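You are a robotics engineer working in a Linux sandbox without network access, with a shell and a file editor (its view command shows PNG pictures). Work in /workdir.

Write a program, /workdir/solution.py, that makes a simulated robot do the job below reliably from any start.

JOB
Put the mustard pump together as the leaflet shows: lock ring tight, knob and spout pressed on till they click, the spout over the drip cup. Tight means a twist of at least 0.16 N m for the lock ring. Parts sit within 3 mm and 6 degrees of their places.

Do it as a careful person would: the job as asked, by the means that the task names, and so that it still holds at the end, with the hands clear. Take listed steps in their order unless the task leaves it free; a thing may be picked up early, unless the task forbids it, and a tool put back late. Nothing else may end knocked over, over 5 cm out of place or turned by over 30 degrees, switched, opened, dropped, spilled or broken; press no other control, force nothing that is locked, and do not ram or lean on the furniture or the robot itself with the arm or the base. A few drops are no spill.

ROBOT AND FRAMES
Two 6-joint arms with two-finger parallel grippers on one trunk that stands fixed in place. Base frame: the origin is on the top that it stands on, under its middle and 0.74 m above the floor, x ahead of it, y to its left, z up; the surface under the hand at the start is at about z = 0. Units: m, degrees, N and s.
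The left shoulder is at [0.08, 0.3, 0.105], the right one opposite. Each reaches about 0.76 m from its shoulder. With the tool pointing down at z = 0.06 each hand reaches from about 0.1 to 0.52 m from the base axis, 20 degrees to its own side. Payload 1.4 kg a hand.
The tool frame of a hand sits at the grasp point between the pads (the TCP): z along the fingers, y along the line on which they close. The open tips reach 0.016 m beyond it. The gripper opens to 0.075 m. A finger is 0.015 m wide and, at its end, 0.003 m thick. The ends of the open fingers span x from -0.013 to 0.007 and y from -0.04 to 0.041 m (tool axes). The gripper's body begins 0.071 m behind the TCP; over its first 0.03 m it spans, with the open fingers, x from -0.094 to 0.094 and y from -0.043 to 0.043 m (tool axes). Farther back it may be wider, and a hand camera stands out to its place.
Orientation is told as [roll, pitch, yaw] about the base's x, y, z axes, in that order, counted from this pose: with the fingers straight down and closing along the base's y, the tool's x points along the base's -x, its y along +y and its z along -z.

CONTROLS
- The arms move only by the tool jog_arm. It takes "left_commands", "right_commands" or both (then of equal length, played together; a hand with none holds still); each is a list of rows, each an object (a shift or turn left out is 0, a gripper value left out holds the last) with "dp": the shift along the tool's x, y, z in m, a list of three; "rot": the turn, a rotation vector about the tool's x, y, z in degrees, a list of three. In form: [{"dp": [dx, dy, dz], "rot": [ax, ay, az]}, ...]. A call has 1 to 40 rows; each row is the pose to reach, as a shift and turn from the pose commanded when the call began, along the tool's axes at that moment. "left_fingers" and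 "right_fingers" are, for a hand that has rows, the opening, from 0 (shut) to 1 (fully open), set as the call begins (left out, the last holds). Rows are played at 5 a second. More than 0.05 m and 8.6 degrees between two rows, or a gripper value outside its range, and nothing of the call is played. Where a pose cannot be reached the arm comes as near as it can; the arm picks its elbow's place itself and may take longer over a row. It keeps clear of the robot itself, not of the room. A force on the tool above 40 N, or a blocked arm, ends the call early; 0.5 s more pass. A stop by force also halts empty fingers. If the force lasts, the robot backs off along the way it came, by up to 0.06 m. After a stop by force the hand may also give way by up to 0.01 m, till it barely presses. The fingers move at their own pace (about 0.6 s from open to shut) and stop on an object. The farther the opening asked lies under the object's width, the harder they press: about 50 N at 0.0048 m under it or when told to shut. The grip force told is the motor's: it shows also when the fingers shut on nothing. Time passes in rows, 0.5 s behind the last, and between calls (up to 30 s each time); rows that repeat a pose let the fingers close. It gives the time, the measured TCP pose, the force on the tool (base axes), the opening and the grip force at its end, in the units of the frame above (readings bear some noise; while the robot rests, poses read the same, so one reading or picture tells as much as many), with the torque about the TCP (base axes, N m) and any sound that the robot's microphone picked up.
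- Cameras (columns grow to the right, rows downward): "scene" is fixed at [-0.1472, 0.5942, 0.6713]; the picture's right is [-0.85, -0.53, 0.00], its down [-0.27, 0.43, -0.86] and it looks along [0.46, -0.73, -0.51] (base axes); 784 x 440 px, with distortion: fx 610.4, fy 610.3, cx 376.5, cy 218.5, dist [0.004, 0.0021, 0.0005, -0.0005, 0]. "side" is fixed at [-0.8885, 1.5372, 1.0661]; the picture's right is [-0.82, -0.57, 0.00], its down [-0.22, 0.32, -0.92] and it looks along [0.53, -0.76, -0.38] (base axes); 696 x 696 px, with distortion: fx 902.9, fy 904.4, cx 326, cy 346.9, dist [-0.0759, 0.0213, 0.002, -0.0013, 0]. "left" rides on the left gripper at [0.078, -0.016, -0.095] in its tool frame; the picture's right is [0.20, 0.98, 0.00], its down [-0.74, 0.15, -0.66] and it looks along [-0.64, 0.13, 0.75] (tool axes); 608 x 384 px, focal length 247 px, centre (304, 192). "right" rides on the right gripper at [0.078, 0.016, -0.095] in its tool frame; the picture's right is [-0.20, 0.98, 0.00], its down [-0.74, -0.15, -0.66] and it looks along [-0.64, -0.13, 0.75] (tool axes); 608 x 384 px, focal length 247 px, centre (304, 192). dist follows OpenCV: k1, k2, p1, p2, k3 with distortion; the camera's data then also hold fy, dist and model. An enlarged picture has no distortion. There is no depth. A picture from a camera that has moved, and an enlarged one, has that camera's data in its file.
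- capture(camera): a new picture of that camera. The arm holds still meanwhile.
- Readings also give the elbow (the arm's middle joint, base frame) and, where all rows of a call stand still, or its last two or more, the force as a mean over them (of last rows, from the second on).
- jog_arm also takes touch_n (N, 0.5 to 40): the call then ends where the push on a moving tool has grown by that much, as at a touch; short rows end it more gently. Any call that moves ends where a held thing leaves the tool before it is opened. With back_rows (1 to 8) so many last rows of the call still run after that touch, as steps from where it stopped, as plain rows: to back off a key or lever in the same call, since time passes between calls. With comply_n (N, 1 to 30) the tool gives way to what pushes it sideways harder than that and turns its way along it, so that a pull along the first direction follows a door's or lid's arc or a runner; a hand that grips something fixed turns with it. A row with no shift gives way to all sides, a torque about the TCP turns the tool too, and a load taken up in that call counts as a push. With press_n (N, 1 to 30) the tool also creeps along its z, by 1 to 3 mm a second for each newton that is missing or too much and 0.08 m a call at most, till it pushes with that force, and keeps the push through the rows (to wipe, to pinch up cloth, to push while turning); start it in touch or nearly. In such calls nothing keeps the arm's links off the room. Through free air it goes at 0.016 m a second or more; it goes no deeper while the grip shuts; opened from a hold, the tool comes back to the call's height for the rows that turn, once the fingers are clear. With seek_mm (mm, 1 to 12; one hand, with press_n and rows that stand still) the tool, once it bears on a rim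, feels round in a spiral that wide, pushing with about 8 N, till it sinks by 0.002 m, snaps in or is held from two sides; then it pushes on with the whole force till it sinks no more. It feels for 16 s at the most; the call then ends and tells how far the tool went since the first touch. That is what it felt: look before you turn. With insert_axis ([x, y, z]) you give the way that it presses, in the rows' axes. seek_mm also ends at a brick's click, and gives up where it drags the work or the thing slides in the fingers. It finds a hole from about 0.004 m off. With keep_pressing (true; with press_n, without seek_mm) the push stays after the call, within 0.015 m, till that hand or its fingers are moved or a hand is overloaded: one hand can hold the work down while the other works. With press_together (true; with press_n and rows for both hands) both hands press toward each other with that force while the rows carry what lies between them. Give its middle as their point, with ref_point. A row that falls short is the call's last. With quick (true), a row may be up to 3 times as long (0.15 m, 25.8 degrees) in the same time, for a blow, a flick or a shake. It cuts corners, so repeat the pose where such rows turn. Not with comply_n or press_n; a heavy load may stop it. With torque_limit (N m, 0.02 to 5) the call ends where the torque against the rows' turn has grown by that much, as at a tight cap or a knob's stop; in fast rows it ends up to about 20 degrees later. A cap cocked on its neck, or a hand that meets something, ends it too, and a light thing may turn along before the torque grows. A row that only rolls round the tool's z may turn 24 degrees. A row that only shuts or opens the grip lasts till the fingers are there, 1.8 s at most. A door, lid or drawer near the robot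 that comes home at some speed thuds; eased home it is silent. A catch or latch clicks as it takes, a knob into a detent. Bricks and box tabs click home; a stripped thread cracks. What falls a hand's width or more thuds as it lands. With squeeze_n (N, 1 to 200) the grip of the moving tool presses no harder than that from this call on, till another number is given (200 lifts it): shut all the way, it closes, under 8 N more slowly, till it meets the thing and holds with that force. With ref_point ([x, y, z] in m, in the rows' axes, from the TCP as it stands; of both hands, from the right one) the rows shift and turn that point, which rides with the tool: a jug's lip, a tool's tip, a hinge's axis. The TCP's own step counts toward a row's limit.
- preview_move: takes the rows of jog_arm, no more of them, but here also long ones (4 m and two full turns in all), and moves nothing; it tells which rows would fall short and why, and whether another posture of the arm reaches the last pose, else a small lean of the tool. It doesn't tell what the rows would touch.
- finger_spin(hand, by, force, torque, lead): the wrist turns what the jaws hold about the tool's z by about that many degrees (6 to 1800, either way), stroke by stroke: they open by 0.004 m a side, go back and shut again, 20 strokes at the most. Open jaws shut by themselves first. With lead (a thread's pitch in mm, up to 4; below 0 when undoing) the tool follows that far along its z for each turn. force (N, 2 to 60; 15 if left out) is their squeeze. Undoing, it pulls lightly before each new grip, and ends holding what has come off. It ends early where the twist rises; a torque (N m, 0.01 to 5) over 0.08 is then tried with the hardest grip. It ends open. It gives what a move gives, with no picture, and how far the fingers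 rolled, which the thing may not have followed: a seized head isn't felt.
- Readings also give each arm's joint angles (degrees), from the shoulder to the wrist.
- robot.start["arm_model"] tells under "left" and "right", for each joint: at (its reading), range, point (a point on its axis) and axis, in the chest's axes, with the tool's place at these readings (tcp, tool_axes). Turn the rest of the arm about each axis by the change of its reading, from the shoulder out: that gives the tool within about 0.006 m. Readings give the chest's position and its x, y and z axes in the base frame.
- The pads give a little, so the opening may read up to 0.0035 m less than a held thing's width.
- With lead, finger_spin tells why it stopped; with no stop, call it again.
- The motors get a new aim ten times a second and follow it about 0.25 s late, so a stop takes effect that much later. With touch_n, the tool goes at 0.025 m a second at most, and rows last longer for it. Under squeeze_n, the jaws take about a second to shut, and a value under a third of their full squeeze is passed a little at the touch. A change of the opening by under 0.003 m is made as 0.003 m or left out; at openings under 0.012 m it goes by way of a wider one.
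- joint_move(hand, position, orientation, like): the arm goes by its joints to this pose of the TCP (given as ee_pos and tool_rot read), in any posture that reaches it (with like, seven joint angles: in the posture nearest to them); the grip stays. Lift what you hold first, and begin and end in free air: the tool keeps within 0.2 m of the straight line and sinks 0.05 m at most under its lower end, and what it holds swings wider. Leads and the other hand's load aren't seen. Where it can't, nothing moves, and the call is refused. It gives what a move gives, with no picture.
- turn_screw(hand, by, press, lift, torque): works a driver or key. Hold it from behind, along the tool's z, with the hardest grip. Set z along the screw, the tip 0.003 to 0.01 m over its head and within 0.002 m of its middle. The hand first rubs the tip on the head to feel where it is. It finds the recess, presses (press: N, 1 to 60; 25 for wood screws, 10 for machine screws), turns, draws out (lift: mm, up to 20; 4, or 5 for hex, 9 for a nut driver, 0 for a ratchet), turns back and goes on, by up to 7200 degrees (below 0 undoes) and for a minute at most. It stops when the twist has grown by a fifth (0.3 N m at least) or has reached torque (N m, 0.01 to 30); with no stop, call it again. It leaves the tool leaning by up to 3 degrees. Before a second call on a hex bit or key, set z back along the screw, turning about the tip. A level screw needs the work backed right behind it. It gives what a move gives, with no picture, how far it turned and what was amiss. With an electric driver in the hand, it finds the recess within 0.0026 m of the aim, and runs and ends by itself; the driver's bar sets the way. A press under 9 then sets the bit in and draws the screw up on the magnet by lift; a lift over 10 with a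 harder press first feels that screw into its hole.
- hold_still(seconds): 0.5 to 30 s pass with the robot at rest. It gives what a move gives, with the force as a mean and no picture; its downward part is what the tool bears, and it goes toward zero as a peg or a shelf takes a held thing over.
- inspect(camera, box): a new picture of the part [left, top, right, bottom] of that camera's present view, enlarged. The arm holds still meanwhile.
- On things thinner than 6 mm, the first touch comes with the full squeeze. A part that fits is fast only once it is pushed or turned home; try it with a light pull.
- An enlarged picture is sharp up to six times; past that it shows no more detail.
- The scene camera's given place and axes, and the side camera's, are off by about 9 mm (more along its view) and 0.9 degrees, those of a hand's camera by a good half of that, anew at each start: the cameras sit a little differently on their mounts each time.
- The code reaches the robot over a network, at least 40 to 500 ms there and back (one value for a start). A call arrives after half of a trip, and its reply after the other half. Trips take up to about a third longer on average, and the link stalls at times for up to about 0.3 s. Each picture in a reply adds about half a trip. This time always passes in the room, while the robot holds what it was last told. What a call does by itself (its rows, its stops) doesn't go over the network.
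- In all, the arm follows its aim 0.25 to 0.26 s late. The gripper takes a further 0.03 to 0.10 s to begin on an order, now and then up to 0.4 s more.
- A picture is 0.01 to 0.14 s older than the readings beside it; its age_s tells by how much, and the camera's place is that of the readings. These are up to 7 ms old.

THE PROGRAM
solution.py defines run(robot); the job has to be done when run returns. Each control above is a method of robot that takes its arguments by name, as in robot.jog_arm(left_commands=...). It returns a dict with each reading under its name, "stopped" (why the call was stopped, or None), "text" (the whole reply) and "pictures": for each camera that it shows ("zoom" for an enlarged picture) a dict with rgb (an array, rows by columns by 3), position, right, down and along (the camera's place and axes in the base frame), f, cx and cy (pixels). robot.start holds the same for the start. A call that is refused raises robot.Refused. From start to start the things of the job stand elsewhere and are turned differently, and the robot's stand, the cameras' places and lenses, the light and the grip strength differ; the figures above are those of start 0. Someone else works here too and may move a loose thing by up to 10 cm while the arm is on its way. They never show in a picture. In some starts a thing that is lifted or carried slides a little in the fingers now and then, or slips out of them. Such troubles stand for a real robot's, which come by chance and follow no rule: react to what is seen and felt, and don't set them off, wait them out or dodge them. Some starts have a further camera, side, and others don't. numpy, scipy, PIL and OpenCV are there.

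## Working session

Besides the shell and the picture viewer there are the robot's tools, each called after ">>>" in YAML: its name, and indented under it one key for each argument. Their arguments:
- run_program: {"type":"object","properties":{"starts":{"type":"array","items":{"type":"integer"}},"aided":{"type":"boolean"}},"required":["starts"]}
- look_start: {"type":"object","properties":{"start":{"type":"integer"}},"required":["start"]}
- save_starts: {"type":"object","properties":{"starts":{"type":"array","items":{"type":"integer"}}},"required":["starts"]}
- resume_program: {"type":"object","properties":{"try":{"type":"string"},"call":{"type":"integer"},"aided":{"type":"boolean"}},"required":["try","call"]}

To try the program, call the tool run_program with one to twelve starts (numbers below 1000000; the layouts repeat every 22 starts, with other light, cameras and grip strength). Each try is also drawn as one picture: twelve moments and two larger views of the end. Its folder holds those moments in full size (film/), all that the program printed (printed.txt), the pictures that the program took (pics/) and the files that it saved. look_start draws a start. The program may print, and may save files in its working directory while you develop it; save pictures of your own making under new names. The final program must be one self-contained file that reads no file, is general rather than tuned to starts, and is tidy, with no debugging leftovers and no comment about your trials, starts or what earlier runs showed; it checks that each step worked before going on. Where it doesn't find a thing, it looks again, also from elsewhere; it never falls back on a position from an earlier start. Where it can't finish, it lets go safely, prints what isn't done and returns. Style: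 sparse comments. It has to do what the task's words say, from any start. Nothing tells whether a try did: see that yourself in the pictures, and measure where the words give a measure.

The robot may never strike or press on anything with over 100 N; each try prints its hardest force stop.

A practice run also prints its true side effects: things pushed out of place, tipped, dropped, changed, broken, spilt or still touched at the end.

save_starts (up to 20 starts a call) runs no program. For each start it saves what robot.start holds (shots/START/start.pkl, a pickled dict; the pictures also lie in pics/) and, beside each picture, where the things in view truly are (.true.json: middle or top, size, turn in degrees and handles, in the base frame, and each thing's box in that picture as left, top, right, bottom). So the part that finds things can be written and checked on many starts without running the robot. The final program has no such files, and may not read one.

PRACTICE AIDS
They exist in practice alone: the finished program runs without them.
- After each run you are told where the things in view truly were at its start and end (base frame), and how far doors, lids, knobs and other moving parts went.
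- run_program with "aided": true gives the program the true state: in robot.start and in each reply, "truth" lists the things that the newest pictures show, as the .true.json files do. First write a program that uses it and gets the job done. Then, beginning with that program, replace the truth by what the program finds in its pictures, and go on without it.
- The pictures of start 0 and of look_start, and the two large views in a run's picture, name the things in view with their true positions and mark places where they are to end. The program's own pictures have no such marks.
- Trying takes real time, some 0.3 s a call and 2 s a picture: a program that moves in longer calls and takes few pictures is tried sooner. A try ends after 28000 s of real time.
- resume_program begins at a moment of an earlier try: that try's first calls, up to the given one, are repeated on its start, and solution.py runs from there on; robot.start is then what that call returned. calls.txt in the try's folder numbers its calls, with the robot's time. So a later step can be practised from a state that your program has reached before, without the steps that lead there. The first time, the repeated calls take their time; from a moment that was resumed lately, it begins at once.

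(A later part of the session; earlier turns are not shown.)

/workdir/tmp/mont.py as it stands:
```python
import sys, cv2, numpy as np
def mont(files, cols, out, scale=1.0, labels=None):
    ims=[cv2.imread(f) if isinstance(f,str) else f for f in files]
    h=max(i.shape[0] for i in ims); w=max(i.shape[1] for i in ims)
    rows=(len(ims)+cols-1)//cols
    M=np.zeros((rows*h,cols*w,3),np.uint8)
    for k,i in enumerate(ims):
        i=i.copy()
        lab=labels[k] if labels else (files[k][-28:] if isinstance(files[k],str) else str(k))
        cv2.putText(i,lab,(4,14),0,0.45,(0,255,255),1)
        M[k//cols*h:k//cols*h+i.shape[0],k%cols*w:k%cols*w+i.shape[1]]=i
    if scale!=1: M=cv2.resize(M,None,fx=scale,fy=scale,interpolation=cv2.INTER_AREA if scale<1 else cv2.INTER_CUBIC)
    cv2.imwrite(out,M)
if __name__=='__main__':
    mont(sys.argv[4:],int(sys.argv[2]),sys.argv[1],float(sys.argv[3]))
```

View /workdir/tmp/m1.png

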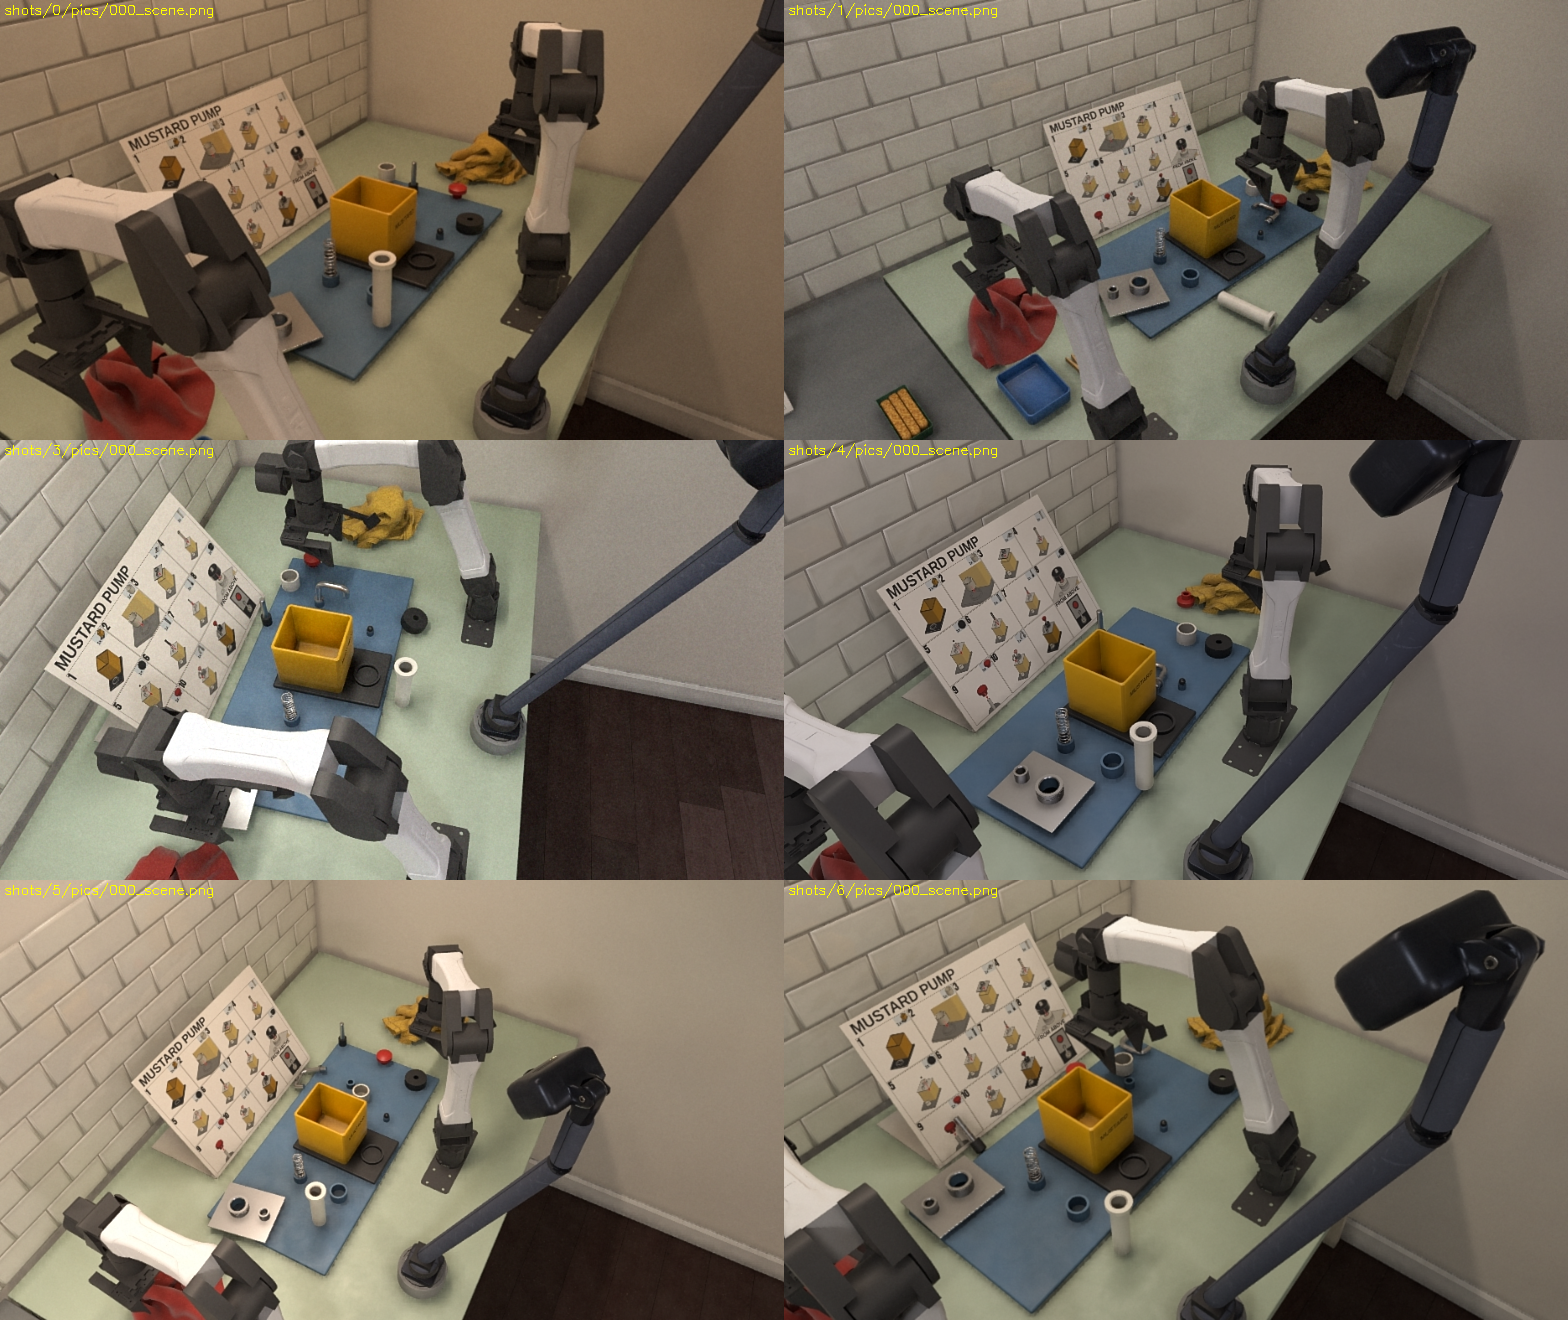

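View /workdir/tmp/m2.png

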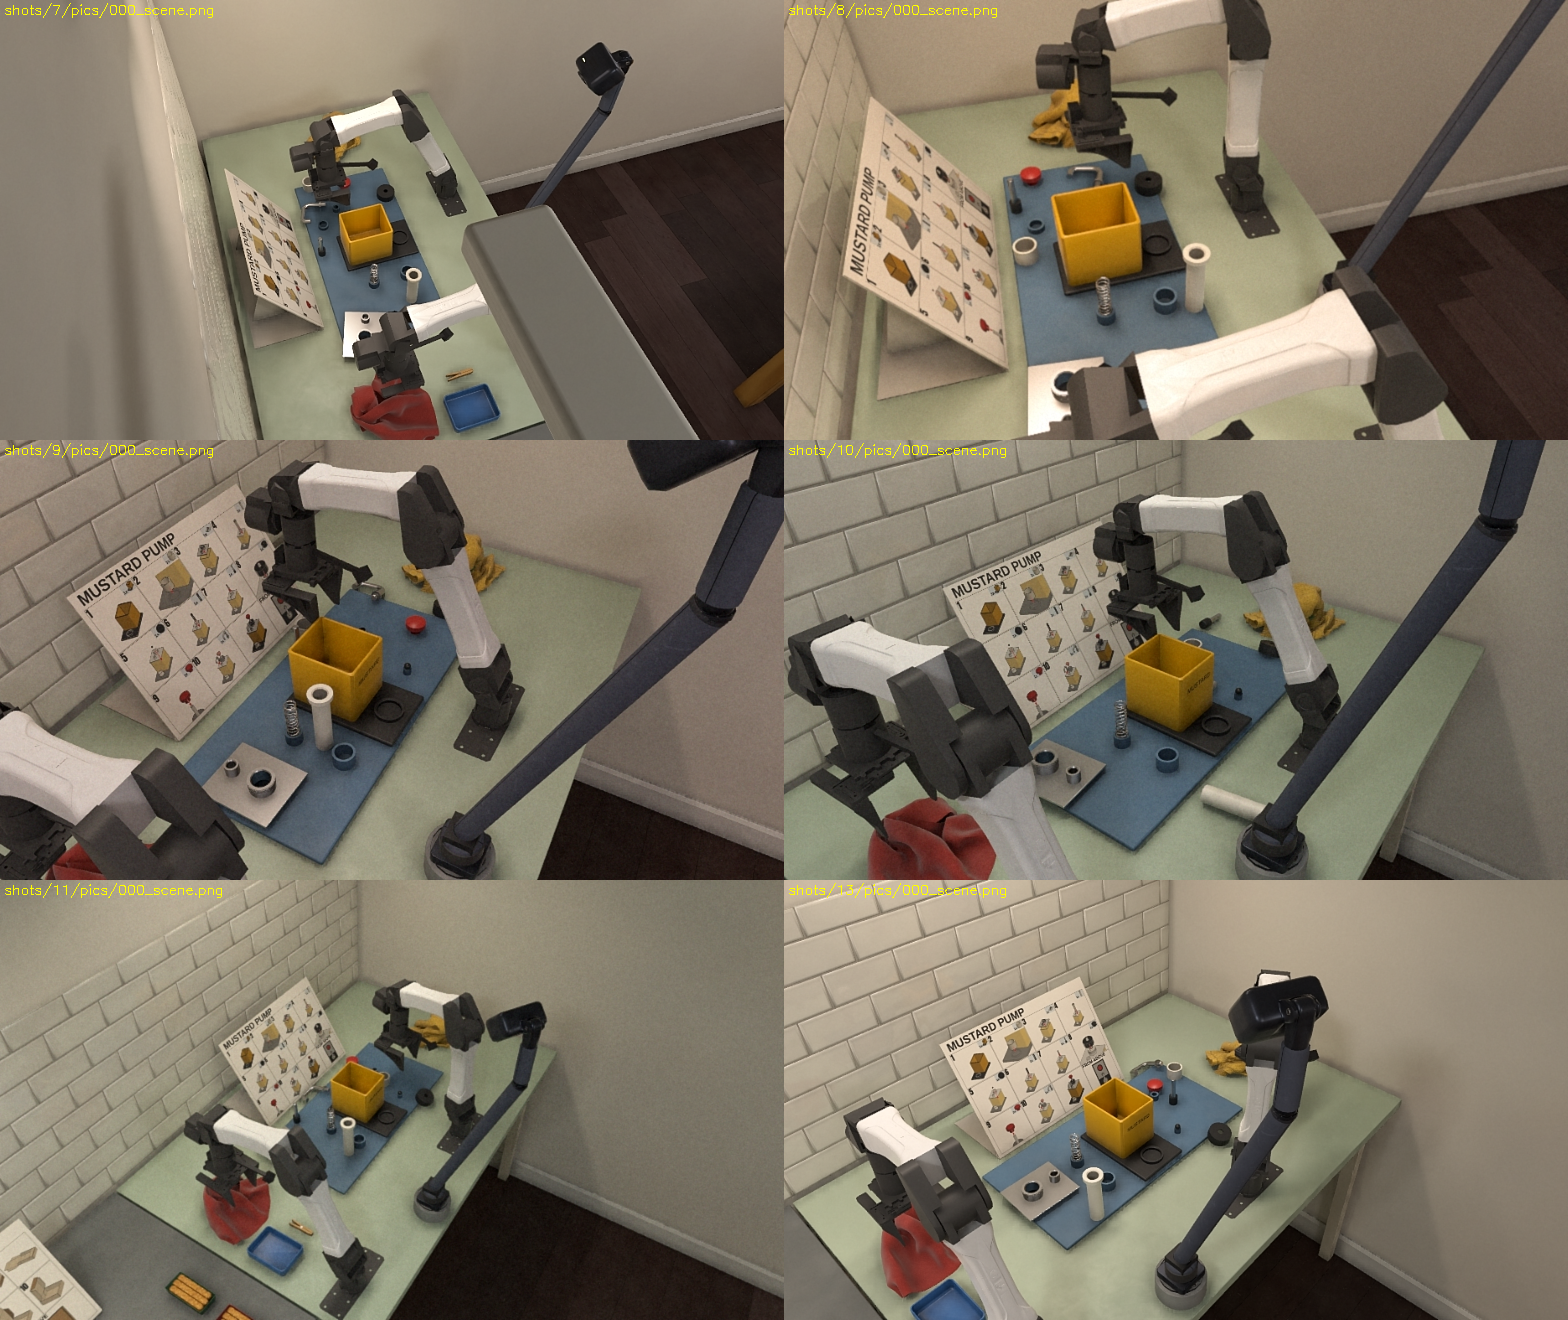

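View /workdir/tmp/m3.png

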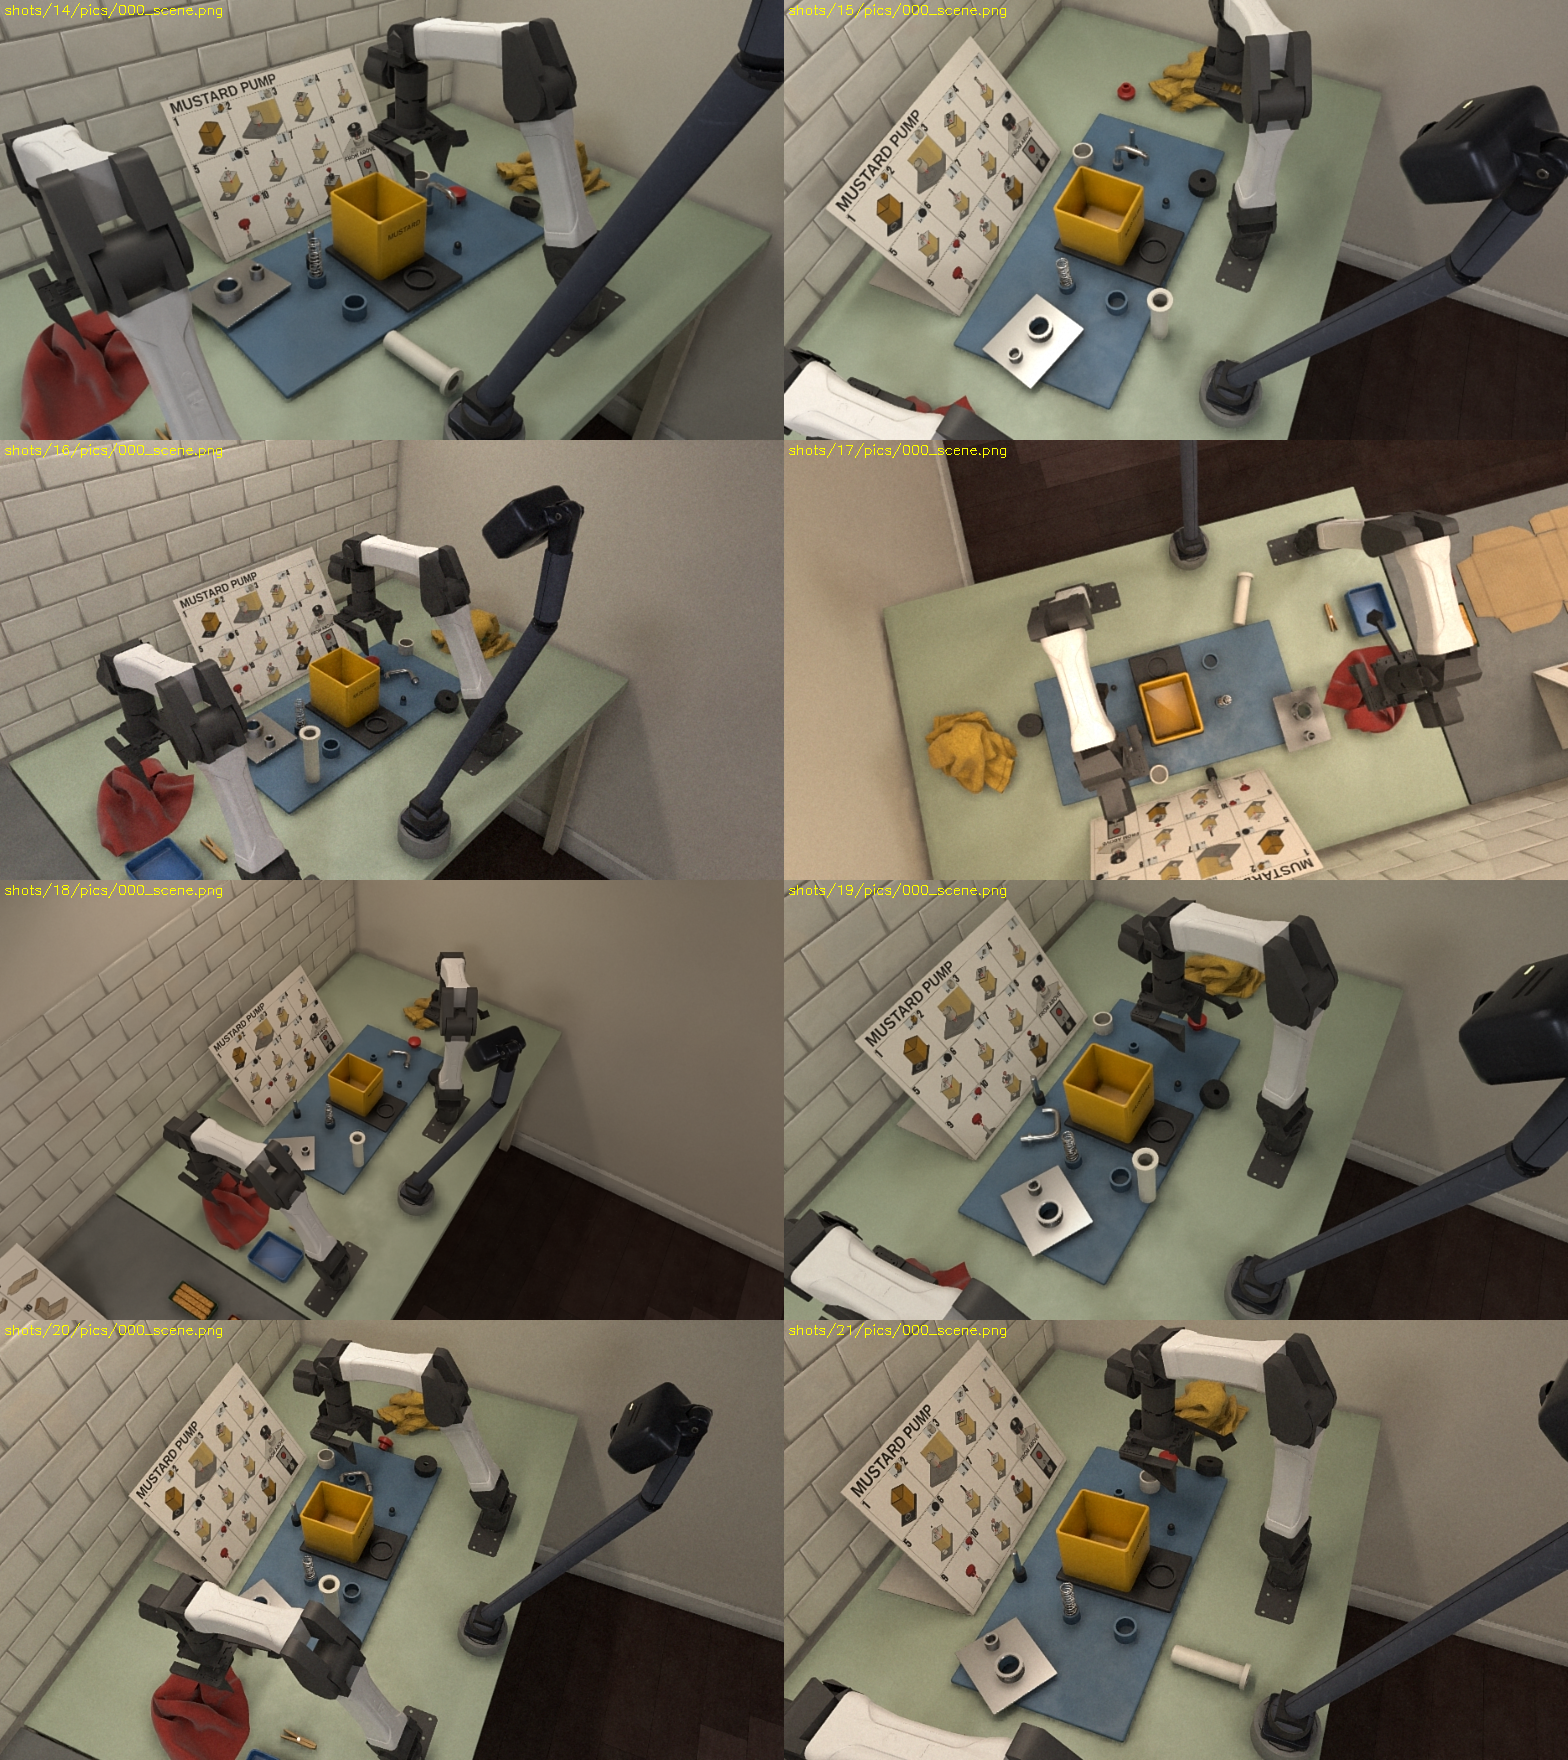

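```bash
cd /workdir; cat > solution.py <<'E'
import numpy as np, cv2
def run(robot):
    def sv(n, r):
        cv2.imwrite(n, r['pictures']['zoom']['rgb'][..., ::-1])
        print({k:v for k,v in r['pictures']['zoom'].items() if k!='rgb'}, r['pictures']['zoom']['rgb'].shape, r['clock'])
    for i,b in enumerate([[10,20,260,290],[40,100,170,210],[110,30,240,150],[80,160,210,290],[160,90,290,210],[200,240,400,390],[260,150,440,290],[210,150,350,260]]):
        sv(f'z{i}.png', robot.inspect(camera='scene', box=b))
    print(robot.start.keys())
    print(robot.start.get('truth'))
    print(dir(robot))
E
```

```text
(no output)
```

>>> run_program:
  starts: [19]
  aided: true

```text
start 19: the program crashed; ended at 0 s after 1 calls; force stops 0; side effects: none; picture: runs/004_start19/film.png
truly, at the start (base frame, m): drip cup middle [0.509, -0.401, 0.028], turned -115.0 degrees; pump lid middle [0.38, 0.026, 0.029], turned 59.0 degrees; pump barrel middle [0.235, -0.078, 0.076], turned 140.0 degrees; valve ball middle [0.29, -0.32, 0.03], turned 90.0 degrees; pump spring middle [0.39, -0.08, 0.057], turned -90.0 degrees; pump plunger middle [0.524, -0.17, 0.052], turned -106.0 degrees; lock ring middle [0.216, -0.334, 0.021], turned 101.0 degrees; pump knob middle [0.326, -0.495, 0.028], turned -46.0 degrees; pump spout middle [0.487, -0.12, 0.021], turned -142.0 degrees; red napkin middle [0.481, 0.276, 0.018], its own corners [[0.499, 0.269, 0.008], [0.533, 0.195, 0.01], [0.459, 0.161, 0.001], [0.379, 0.378, 0.001]], 33% lying open; blue peg tin middle [0.27, 0.34, 0.015], turned -90.0 degrees; clothes peg middle [0.26, 0.245, 0.006], turned -90.0 degrees; mustard well middle [0.34, -0.206, 0.077], turned -89.0 degrees; blue drying board middle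 [0.375, -0.205, 0.019], turned -90.0 degrees; green fry carton middle [0.37, 0.54, 0.012], turned -90.0 degrees; yellow t-shirt middle [0.341, -0.682, 0.032], its own corners (two of the hem, then the upper outer ends) [[0.345, -0.761, 0.001], [0.337, -0.689, 0.001], [0.439, -0.633, 0.001], [0.264, -0.737, 0.001]], the middle of its top edge [0.363, -0.598, 0.005], 21% lying open
truly, at the end (base frame, m): drip cup middle [0.509, -0.401, 0.028], turned -115.0 degrees; pump lid middle [0.38, 0.026, 0.029], turned 59.0 degrees; pump barrel middle [0.235, -0.078, 0.076], turned 140.0 degrees; valve ball middle [0.29, -0.32, 0.03], turned 90.0 degrees; pump spring middle [0.39, -0.08, 0.057], turned -90.0 degrees; pump plunger middle [0.524, -0.17, 0.052], turned -106.0 degrees; lock ring middle [0.216, -0.334, 0.021], turned 101.0 degrees; pump knob middle [0.326, -0.495, 0.028], turned -46.0 degrees; pump spout middle [0.487, -0.12, 0.021], turned -142.0 degrees; red napkin middle [0.481, 0.276, 0.018], its own corners [[0.499, 0.269, 0.008], [0.533, 0.195, 0.01], [0.459, 0.161, 0.001], [0.379, 0.378, 0.001]], 33% lying open; blue peg tin middle [0.27, 0.34, 0.015], turned -90.0 degrees; clothes peg middle [0.26, 0.245, 0.006], turned -90.0 degrees; mustard well middle [0.34, -0.206, 0.077], turned -89.0 degrees; blue drying board middle [0.375, -0.205, 0.019], turned -90.0 degrees; green fry carton middle [0.37, 0.54, 0.012], turned -90.0 degrees; yellow t-shirt middle [0.341, -0.682, 0.032], its own corners (two of the hem, then the upper outer ends) [[0.345, -0.761, 0.001], [0.337, -0.689, 0.001], [0.439, -0.633, 0.001], [0.264, -0.737, 0.001]], the middle of its top edge [0.363, -0.598, 0.005], 21% lying open
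Traceback (most recent call last):
  File "solution.py", line 7, in run
    sv(f'z{i}.png', robot.inspect(camera='scene', box=b))
    ~~^^^^^^^^^^^^^^^^^^^^^^^^^^^^^^^^^^^^^^^^^^^^^^^^^^^
  File "solution.py", line 5, in sv
    print({k:v for k,v in r['pictures']['zoom'].items() if k!='rgb'}, r['pictures']['zoom']['rgb'].shape, r['clock'])
                                                                                                          ~^^^^^^^^^
KeyError: 'clock'
```

```bash
cd /workdir; cat > solution.py <<'E'
import numpy as np, cv2
def run(robot):
    def sv(n, r):
        cv2.imwrite(n, r['pictures']['zoom']['rgb'][..., ::-1])
        print({k:v for k,v in r['pictures']['zoom'].items() if k!='rgb'}, r['pictures']['zoom']['rgb'].shape, r.keys(), r['text'])
    for i,b in enumerate([[10,20,260,290],[40,100,170,210],[110,30,240,150],[80,160,210,290],[160,90,290,210],[200,240,400,390],[260,150,440,290],[210,150,350,260]]):
        sv(f'z{i}.png', robot.inspect(camera='scene', box=b))
    print(robot.start.keys())
    print(robot.start.get('truth'))
    print(dir(robot))
E
ls -R runs/004_start19
```

```text
runs/004_start19:
calls.txt
film
film.png
pics
printed.txt
solution.py
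z0.png

runs/004_start19/film:
00_0s.png
01_0s.png
02_0s.png
03_0s.png
04_0s.png
05_0s.png
06_0s.png
07_0s.png
08_0s.png
09_0s.png
10_0s.png
11_0s.png

runs/004_start19/pics:
000_left.json
000_left.png
000_right.json
000_right.png
000_scene.json
000_scene.png
000_side.json
000_side.png
001_zoom.json
001_zoom.png
```

>>> run_program:
  starts: [19]
  aided: true

```text
start 19: the program ran to its end; ended at 1 s after 8 calls; force stops 0; side effects: none; picture: runs/005_start19/film.png
truly, at the start (base frame, m): drip cup middle [0.509, -0.401, 0.028], turned -115.0 degrees; pump lid middle [0.38, 0.026, 0.029], turned 59.0 degrees; pump barrel middle [0.235, -0.078, 0.076], turned 140.0 degrees; valve ball middle [0.29, -0.32, 0.03], turned 90.0 degrees; pump spring middle [0.39, -0.08, 0.057], turned -90.0 degrees; pump plunger middle [0.524, -0.17, 0.052], turned -106.0 degrees; lock ring middle [0.216, -0.334, 0.021], turned 101.0 degrees; pump knob middle [0.326, -0.495, 0.028], turned -46.0 degrees; pump spout middle [0.487, -0.12, 0.021], turned -142.0 degrees; red napkin middle [0.481, 0.276, 0.018], its own corners [[0.499, 0.269, 0.008], [0.533, 0.195, 0.01], [0.459, 0.161, 0.001], [0.379, 0.378, 0.001]], 33% lying open; blue peg tin middle [0.27, 0.34, 0.015], turned -90.0 degrees; clothes peg middle [0.26, 0.245, 0.006], turned -90.0 degrees; mustard well middle [0.34, -0.206, 0.077], turned -89.0 degrees; blue drying board middle [0.375, -0.205, 0.019], turned -90.0 degrees; green fry carton middle [0.37, 0.54, 0.012], turned -90.0 degrees; yellow t-shirt middle [0.341, -0.682, 0.032], its own corners (two of the hem, then the upper outer ends) [[0.345, -0.761, 0.001], [0.337, -0.689, 0.001], [0.439, -0.633, 0.001], [0.264, -0.737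, 0.001]], the middle of its top edge [0.363, -0.598, 0.005], 21% lying open
truly, at the end (base frame, m): drip cup middle [0.509, -0.401, 0.028], turned -115.0 degrees; pump lid middle [0.38, 0.026, 0.029], turned 59.0 degrees; pump barrel middle [0.235, -0.078, 0.076], turned 140.0 degrees; valve ball middle [0.29, -0.32, 0.03], turned 90.0 degrees; pump spring middle [0.39, -0.08, 0.057], turned -90.0 degrees; pump plunger middle [0.524, -0.17, 0.052], turned -106.0 degrees; lock ring middle [0.216, -0.334, 0.021], turned 101.0 degrees; pump knob middle [0.326, -0.495, 0.028], turned -46.0 degrees; pump spout middle [0.487, -0.12, 0.021], turned -142.0 degrees; red napkin middle [0.481, 0.276, 0.018], its own corners [[0.499, 0.269, 0.008], [0.533, 0.195, 0.01], [0.459, 0.161, 0.001], [0.379, 0.378, 0.001]], 33% lying open; blue peg tin middle [0.27, 0.34, 0.015], turned -90.0 degrees; clothes peg middle [0.26, 0.245, 0.006], turned -90.0 degrees; mustard well middle [0.34, -0.206, 0.077], turned -89.0 degrees; blue drying board middle [0.375, -0.205, 0.019], turned -90.0 degrees; green fry carton middle [0.37, 0.54, 0.012], turned -90.0 degrees; yellow t-shirt middle [0.341, -0.682, 0.032], its own corners (two of the hem, then the upper outer ends) [[0.345, -0.761, 0.001], [0.337, -0.689, 0.001], [0.439, -0.633, 0.001], [0.264, -0.737, 0.001]], the middle of its top edge [0.363, -0.598, 0.005], 21% lying open
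0.08, 0.057], 'size': [0.022, 0.021, 0.09], 'yaw': -90.0, 'tilt': 0, 'foot_top_z': [0.012, 0.102]}, {'name': 'pump plunger', 'centre': [0.524, -0.17, 0.052], 'size': [0.023, 0.022, 0.08], 'yaw': -106.0, 'tilt': 0, 'foot_top_z': [0.012, 0.092]}, {'name': 'lock ring', 'centre': [0.216, -0.334, 0.021], 'size': [0.056, 0.056, 0.023], 'yaw': 101.0, 'tilt': 21, 'foot_top_z': [-0.002, 0.043]}, {'name': 'pump knob', 'centre': [0.326, -0.495, 0.028], 'size': [0.042, 0.042, 0.031], 'yaw': -46.0, 'tilt': 0, 'foot_top_z': [0.012, 0.043]}, {'name': 'pump spout', 'centre': [0.487, -0.12, 0.021], 'size': [0.022, 0.082, 0.078], 'yaw': -142.0, 'tilt': 95, 'foot_top_z': [0.007, 0.036]}, {'name': 'red napkin', 'centre': [0.481, 0.276, 0.018], 'corners': [[0.355, 0.279, 0.002], [0.459, 0.161, 0.001], [0.558, 0.277, 0.019], [0.422, 0.384, 0.002]], 'top_z': 0.052, 'own_corners': [[0.499, 0.269, 0.008], [0.533, 0.195, 0.01], [0.459, 0.161, 0.001], [0.379, 0.378, 0.001]], 'lies_open': 0.33}, {'name': 'blue peg tin', 'centre': [0.27, 0.34, 0.015], 'size': [0.09, 0.12, 0.03], 'yaw': -90.0, 'tilt': 0, 'foot_top_z': [0.0, 0.03]}, {'name': 'clothes peg', 'centre': [0.26, 0.245, 0.006], 'size': [0.016, 0.072, 0.011], 'yaw': -90.0, 'tilt': 0, 'foot_top_z': [0.0, 0.011]}, {'name': 'mustard well', 'centre': [0.34, -0.206, 0.077], 'size': [0.13, 0.22, 0.13], 'yaw': -89.0, 'tilt': 0, 'foot_top_z': [0.012, 0.142]}, {'name': 'blue drying board', 'centre': [0.375, -0.205, 0.019], 'size': [0.6, 0.3, 0.037], 'yaw': -90.0, 'tilt': 0, 'foot_top_z': [0.0, 0.037]}, {'name': 'green fry carton', 'centre': [0.37, 0.54, 0.012], 'size': [0.054, 0.118, 0.024], 'yaw': -90.0, 'tilt': 0, 'foot_top_z': [0.0, 0.025]}, {'name': 'yellow t-shirt', 'centre': [0.341, -0.682, 0.032], 'corners': [[0.241, -0.753, 0.004], [0.29, -0.783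, 0.004], [0.458, -0.635, 0.008], [0.385, -0.583, 0.002]], 'top_z': 0.111, 'own_corners': [[0.345, -0.761, 0.001], [0.337, -0.689, 0.001], [0.439, -0.633, 0.001], [0.264, -0.737, 0.001]], 'lies_open': 0.21, 'neck': [0.363, -0.598, 0.005]}]
['Refused', '__class__', '__delattr__', '__dict__', '__dir__', '__doc__', '__eq__', '__firstlineno__', '__format__', '__ge__', '__getattr__', '__getattribute__', '__getstate__', '__gt__', '__hash__', '__init__', '__init_subclass__', '__le__', '__lt__', '__module__', '__ne__', '__new__', '__reduce__', '__reduce_ex__', '__repr__', '__setattr__', '__sizeof__', '__static_attributes__', '__str__', '__subclasshook__', '__weakref__', '_answer', '_n', 'start']
```

```bash
cd /workdir; head -c 1200 runs/005_start19/printed.txt; python3 -c "
import cv2
for i in range(8): print(cv2.imread(f'runs/005_start19/z{i}.png').shape)"; python3 tmp/mont.py tmp/a.png 2 1 runs/005_start19/z{1,2,3,4}.png;  python3 tmp/mont.py tmp/b.png 2 1 runs/005_start19/z{0,5,6,7}.png
```

```text
{'position': array([-0.0042,  0.3272,  0.9293]), 'right': array([-0.8975, -0.441 ,  0.    ]), 'down': array([-0.3496,  0.7114, -0.6096]), 'along': array([ 0.2689, -0.5471, -0.7927]), 'f': 956.2, 'cx': 670.9, 'cy': 325.9, 'age_s': 0.027} (443, 784, 3) dict_keys(['stopped', 'text', '1.64 times; it has an f, cx and cy of its own', 'truth', 'pictures']) 1.64 times; it has an f, cx and cy of its own
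{'position': array([-0.0042,  0.3272,  0.9293]), 'right': array([-0.8975, -0.441 ,  0.    ]), 'down': array([-0.3496,  0.7114, -0.6096]), 'along': array([ 0.2689, -0.5471, -0.7927]), 'f': 2348.6, 'cx': 1485.1, 'cy': 477.8, 'age_s': 0.051} (443, 784, 3) dict_keys(['stopped', 'text', '4.03 times; it has an f, cx and cy of its own', 'truth', 'pictures']) 4.03 times; it has an f, cx and cy of its own
{'position': array([-0.0042,  0.3272,  0.9293]), 'right': array([-0.8975, -0.441 ,  0.    ]), 'down': array([-0.3496,  0.7114, -0.6096]), 'along': array([ 0.2689, -0.5471, -0.7927]), 'f': 2152.0, 'cx': 1135.6, 'cy': 696.4, 'age_s': 0.031} (443, 784, 3) dict_keys(['stopped', 'text', '3.70 times; it has an f, cx and cy of its own', 'truth', 'pictures']) 3.70 times; it has an f, cx and cy of its own
{'(443, 784, 3)
(443, 784, 3)
(443, 784, 3)
(443, 784, 3)
(443, 784, 3)
(443, 784, 3)
(443, 784, 3)
(443, 784, 3)
```

View /workdir/tmp/a.png

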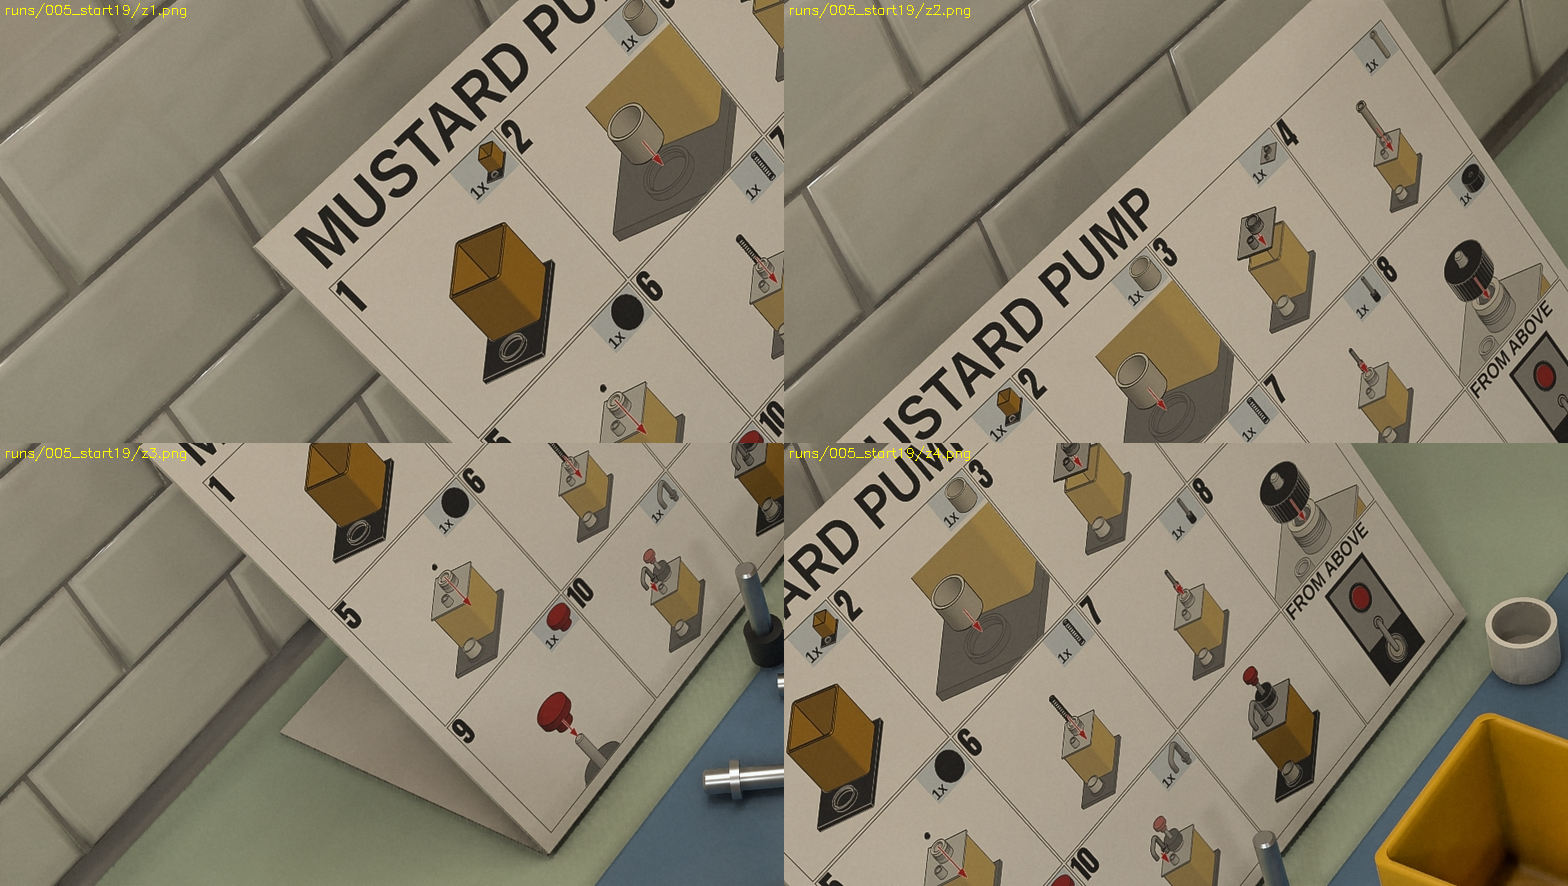

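View /workdir/tmp/b.png

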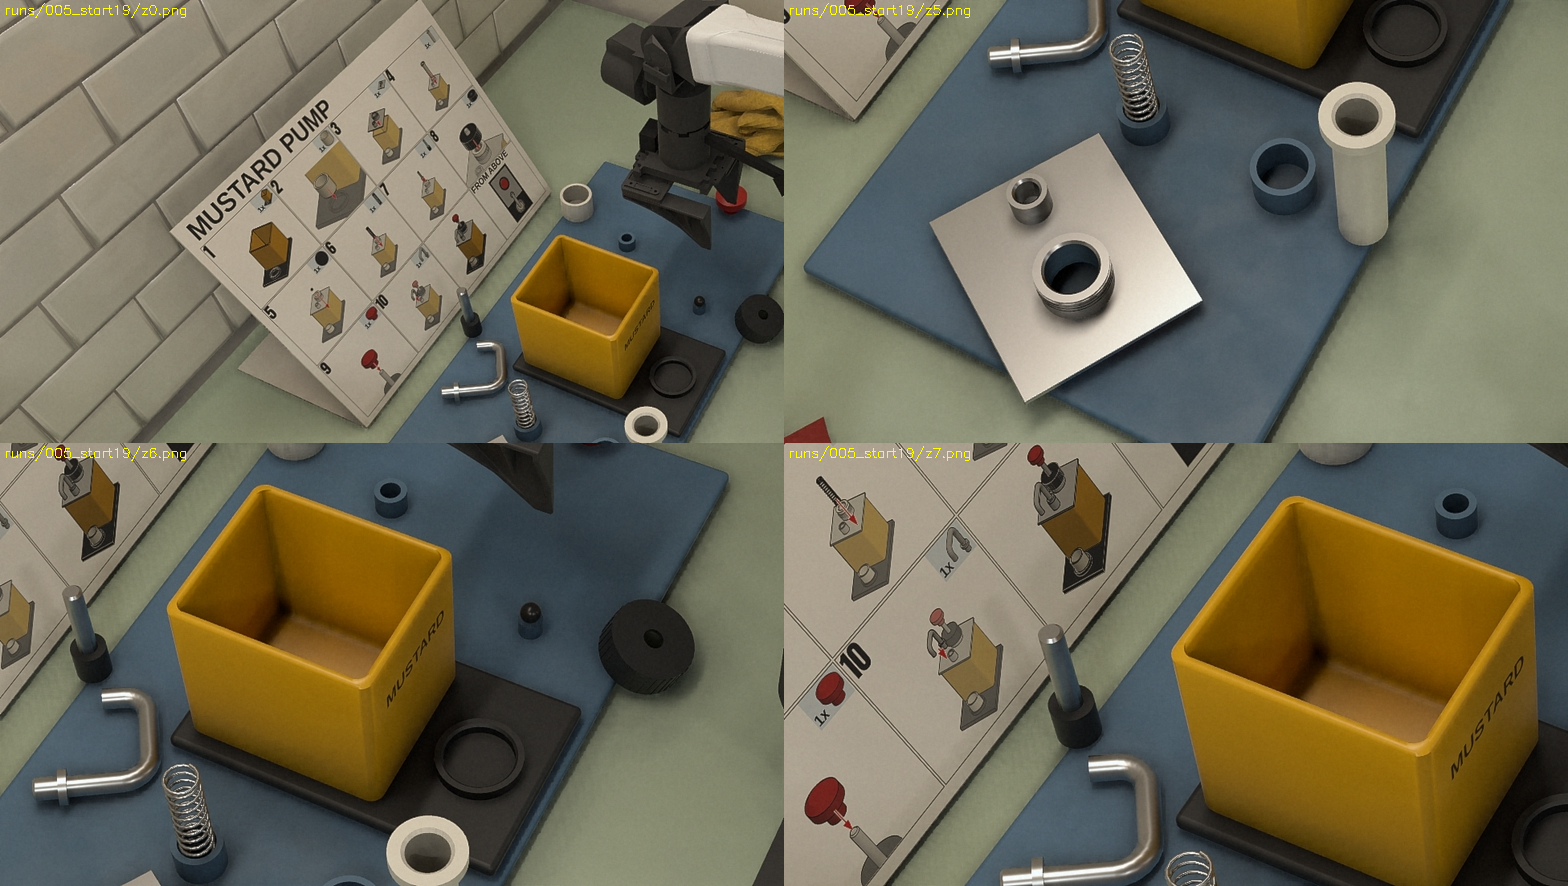

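```bash
cd /workdir; mkdir -p dev
cat > dev/kin0.py <<'E'
import pickle, numpy as np
from scipy.spatial.transform import Rotation as Rot
np.set_printoptions(precision=4,suppress=True,linewidth=150)
for s in (0,7):
  d=pickle.load(open(f'shots/{s}/start.pkl','rb'))
  for h in ('left','right'):
    m=d['arm_model'][h]
    at=np.radians(m['at']); P=np.array(m['point']); A=np.array(m['axis']); 
    tgt=np.radians([0,0,0,90,90,90,0])
    R=np.eye(3); t=np.zeros(3); out=[]
    for i in range(7):
        if i==2: continue
        out.append((R@P[i]+t,R@A[i]))
        Ri=Rot.from_rotvec(A[i]/np.linalg.norm(A[i])*(tgt[i]-at[i])).as_matrix()
        t=R@(P[i]-Ri@P[i])+t; R=R@Ri
    print(s,h)
    for o in out: print(o)
    print(R@m['tcp']+t, (R@np.array(m['tool_axes']).T).T.ravel())
E
python3 dev/kin0.py
```

```text
0 left
(array([ 0.06  ,  0.3   , -0.0409]), array([ 0.,  0., -1.]))
(array([ 0.08,  0.3 , -0.  ]), array([0., 1., 0.]))
(array([0.0799, 0.3   , 0.264 ]), array([ 0.,  1., -0.]))
(array([0.325, 0.3  , 0.324]), array([0., 1., 0.]))
(array([0.3645, 0.3   , 0.25  ]), array([ 1.    , -0.    , -0.0001]))
(array([0.3249, 0.3   , 0.2147]), array([0.0001, 0.    , 1.    ]))
[0.2809 0.3    0.0838] [-1.      0.      0.0001 -0.      1.     -0.     -0.0001 -0.     -1.    ]
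0 right
(array([ 0.06  , -0.3   , -0.0409]), array([0., 0., 1.]))
(array([ 0.08  , -0.2999,  0.    ]), array([-0.,  1.,  0.]))
(array([ 0.0801, -0.3   ,  0.264 ]), array([-0.,  1.,  0.]))
(array([ 0.325, -0.3  ,  0.324]), array([-0.,  1., -0.]))
(array([ 0.3645, -0.3   ,  0.25  ]), array([-1.    ,  0.    ,  0.0002]))
(array([ 0.325 , -0.3   ,  0.2147]), array([-0.0002, -0.0001, -1.    ]))
[ 0.281  -0.3     0.0838] [-1.     -0.      0.0002  0.      1.     -0.0001 -0.0002 -0.0001 -1.    ]
7 left
(array([ 0.06  ,  0.3   , -0.0409]), array([ 0.,  0., -1.]))
(array([0.08  , 0.2999, 0.    ]), array([0.0001, 1.    , 0.    ]))
(array([0.08 , 0.3  , 0.264]), array([0.0001, 1.    , 0.    ]))
(array([0.325 , 0.2999, 0.324 ]), array([0.0001, 1.    , 0.    ]))
(array([0.3645, 0.3   , 0.25  ]), array([ 1.    , -0.0001,  0.    ]))
(array([0.325 , 0.3   , 0.2147]), array([-0., -0.,  1.]))
[0.281  0.3    0.0838] [-1.  0.  0. -0.  1.  0.  0.  0. -1.]
7 right
(array([ 0.06  , -0.3   , -0.0409]), array([0., 0., 1.]))
(array([ 0.08, -0.3 , -0.  ]), array([-0.0001,  1.    ,  0.    ]))
(array([ 0.08 , -0.3  ,  0.264]), array([-0.0001,  1.    ,  0.    ]))
(array([ 0.325 , -0.2999,  0.3241]), array([-0.0001,  1.    ,  0.    ]))
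(array([ 0.3645, -0.3   ,  0.25  ]), array([-1.    , -0.0001, -0.    ]))
(array([ 0.325 , -0.3   ,  0.2147]), array([ 0.    ,  0.0001, -1.    ]))
[ 0.281  -0.2999  0.0837] [-1.     -0.      0.     -0.      1.      0.      0.      0.0001 -1.    ]
```

```bash
cd /workdir; cat > dev/k0.py <<'E'
import numpy as np
from scipy.spatial.transform import Rotation as Rot
SIDE={'left':1,'right':-1}
D0=np.diag([-1.,1,-1])
def rv(v): return Rot.from_rotvec(v).as_matrix()
def pose(R=np.eye(3),p=(0,0,0)):
    T=np.eye(4); T[:3,:3]=R; T[:3,3]=p; return T
def inv(T): return pose(T[:3,:3].T,-T[:3,:3].T@T[:3,3])
def read(r,h): return pose(Rot.from_euler('xyz',r[h+'_tool_rot'],degrees=True).as_matrix()@D0,r[h+'_ee_pos'])
def rpy(R): return Rot.from_matrix(R@D0).as_euler('xyz',degrees=True)
def down(az,tilt,roll=0):
    return Rot.from_euler('z',az,degrees=True).as_matrix()@Rot.from_euler('y',-tilt,degrees=True).as_matrix()@D0@Rot.from_euler('z',roll,degrees=True).as_matrix()
def chain(h):
    s=SIDE[h]; y=0.3*s
    P=np.array([[.06,y,0],[.08,y,.105],[.08,y,.369],[.325,y,.429],[.325,y,.355],[.325,y,.355]])
    A=np.array([[0,0,-s],[0,1,0],[0,1,0],[0,1,0],[s,0,0],[0,0,s]],float)
    return P,A,pose(D0,[.281,y,.1888])
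REF=np.radians([0,0,90,90,90,0])
def fk(h,q,all=False):
    P,A,T0=chain(h); T=np.eye(4); ax=[]
    for p,a,x in zip(P,A,q-REF):
        ax.append((T[:3,:3]@p+T[:3,3],T[:3,:3]@a))
        R=rv(a*x); T=T@pose(R,p-R@p)
    return (T@T0,ax) if all else T@T0
def joints(r,h): return np.radians(np.delete(r[h+'_joint angles'],2))
def rows(T0,T1,step=0.04,ang=7.5,hold=0):
    D=inv(T0)@T1; w=Rot.from_matrix(D[:3,:3]).as_rotvec(degrees=True); p=D[:3,3]
    n=int(max(1,np.ceil(np.linalg.norm(p)/step),np.ceil(np.linalg.norm(w)/ang)))
    return [{'dp':list(p*min(1,k/n)),'rot':list(w*min(1,k/n))} for k in range(1,n+1+hold)]
E
cat > solution.py <<'E'
import sys; sys.path.insert(0,'/workdir/dev')
from k0 import *
import pickle, time, cv2
np.set_printoptions(precision=4,suppress=True,linewidth=150)
def run(robot):
    r=robot.start; log=[]
    cmd={h:read(r,h) for h in SIDE}
    def go(h,T):
        nonlocal r
        t=time.time()
        r=robot.jog_arm(**{h+'_commands':rows(cmd[h],T)})
        cmd[h]=T; E=inv(T)@read(r,h)
        print(h,r['stopped'],r['clock'],(read(r,h)[:3,3]-T[:3,3])*1e3,Rot.from_matrix(E[:3,:3]).as_rotvec(degrees=True),r[h+'_joint angles'],r[h+'_ft_force'],list(r['pictures']),round(time.time()-t,1))
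    def snap(h):
        t=time.time()
        c=robot.capture(camera=h)
        log.append((h,{k:v for k,v in r.items() if k!='pictures'},c['pictures'][h]))
    print(fk('right',joints(r,'right'))-read(r,'right'))
    for h in SIDE:
        T=cmd[h].copy(); T[2,3]=0.2; T[:3,:3]=down(0,20); T[0,3]-=0.05; go(h,T)
    print(r['text']); print(r.keys())
    rng=np.random.default_rng(0)
    jar=np.array([0.385,-0.155,0.14])
    for h,n in (('right',22),('left',10)):
        base=np.array([.06,.3*SIDE[h]]); az0=np.degrees(np.arctan2(*(jar[:2]-base)[::-1]))
        for k in range(n):
            for _ in range(200):
                R=down(az0+rng.uniform(-55,55),rng.uniform(5,45),rng.uniform(-25,25))
                look=R@np.array([-.5,0,.86])
                c=jar-look*rng.uniform(.2,.3)+rng.normal(0,.02,3)
                p=c-R@np.array([.078,0,-.095])
                if p[2]<0.19 or np.linalg.norm(p[:2]-base)<0.17: continue
                W=p+R@np.array([-.044,0,-.24])
                if np.hypot(np.linalg.norm(W[:2]-base)-.02,W[2]-.105)>0.47: continue
                if R[:2,2]@(W[:2]-base)/np.linalg.norm(W[:2]-base)<0.2+(p[2]-.19)*2: continue
                break
            go(h,pose(R,p)); snap(h)
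        go(h,pose(down(50*SIDE[h],20),[.25,.5*SIDE[h],.2]))
    pickle.dump(log,open('log.pkl','wb'))
E
```

```text
(no output)
```

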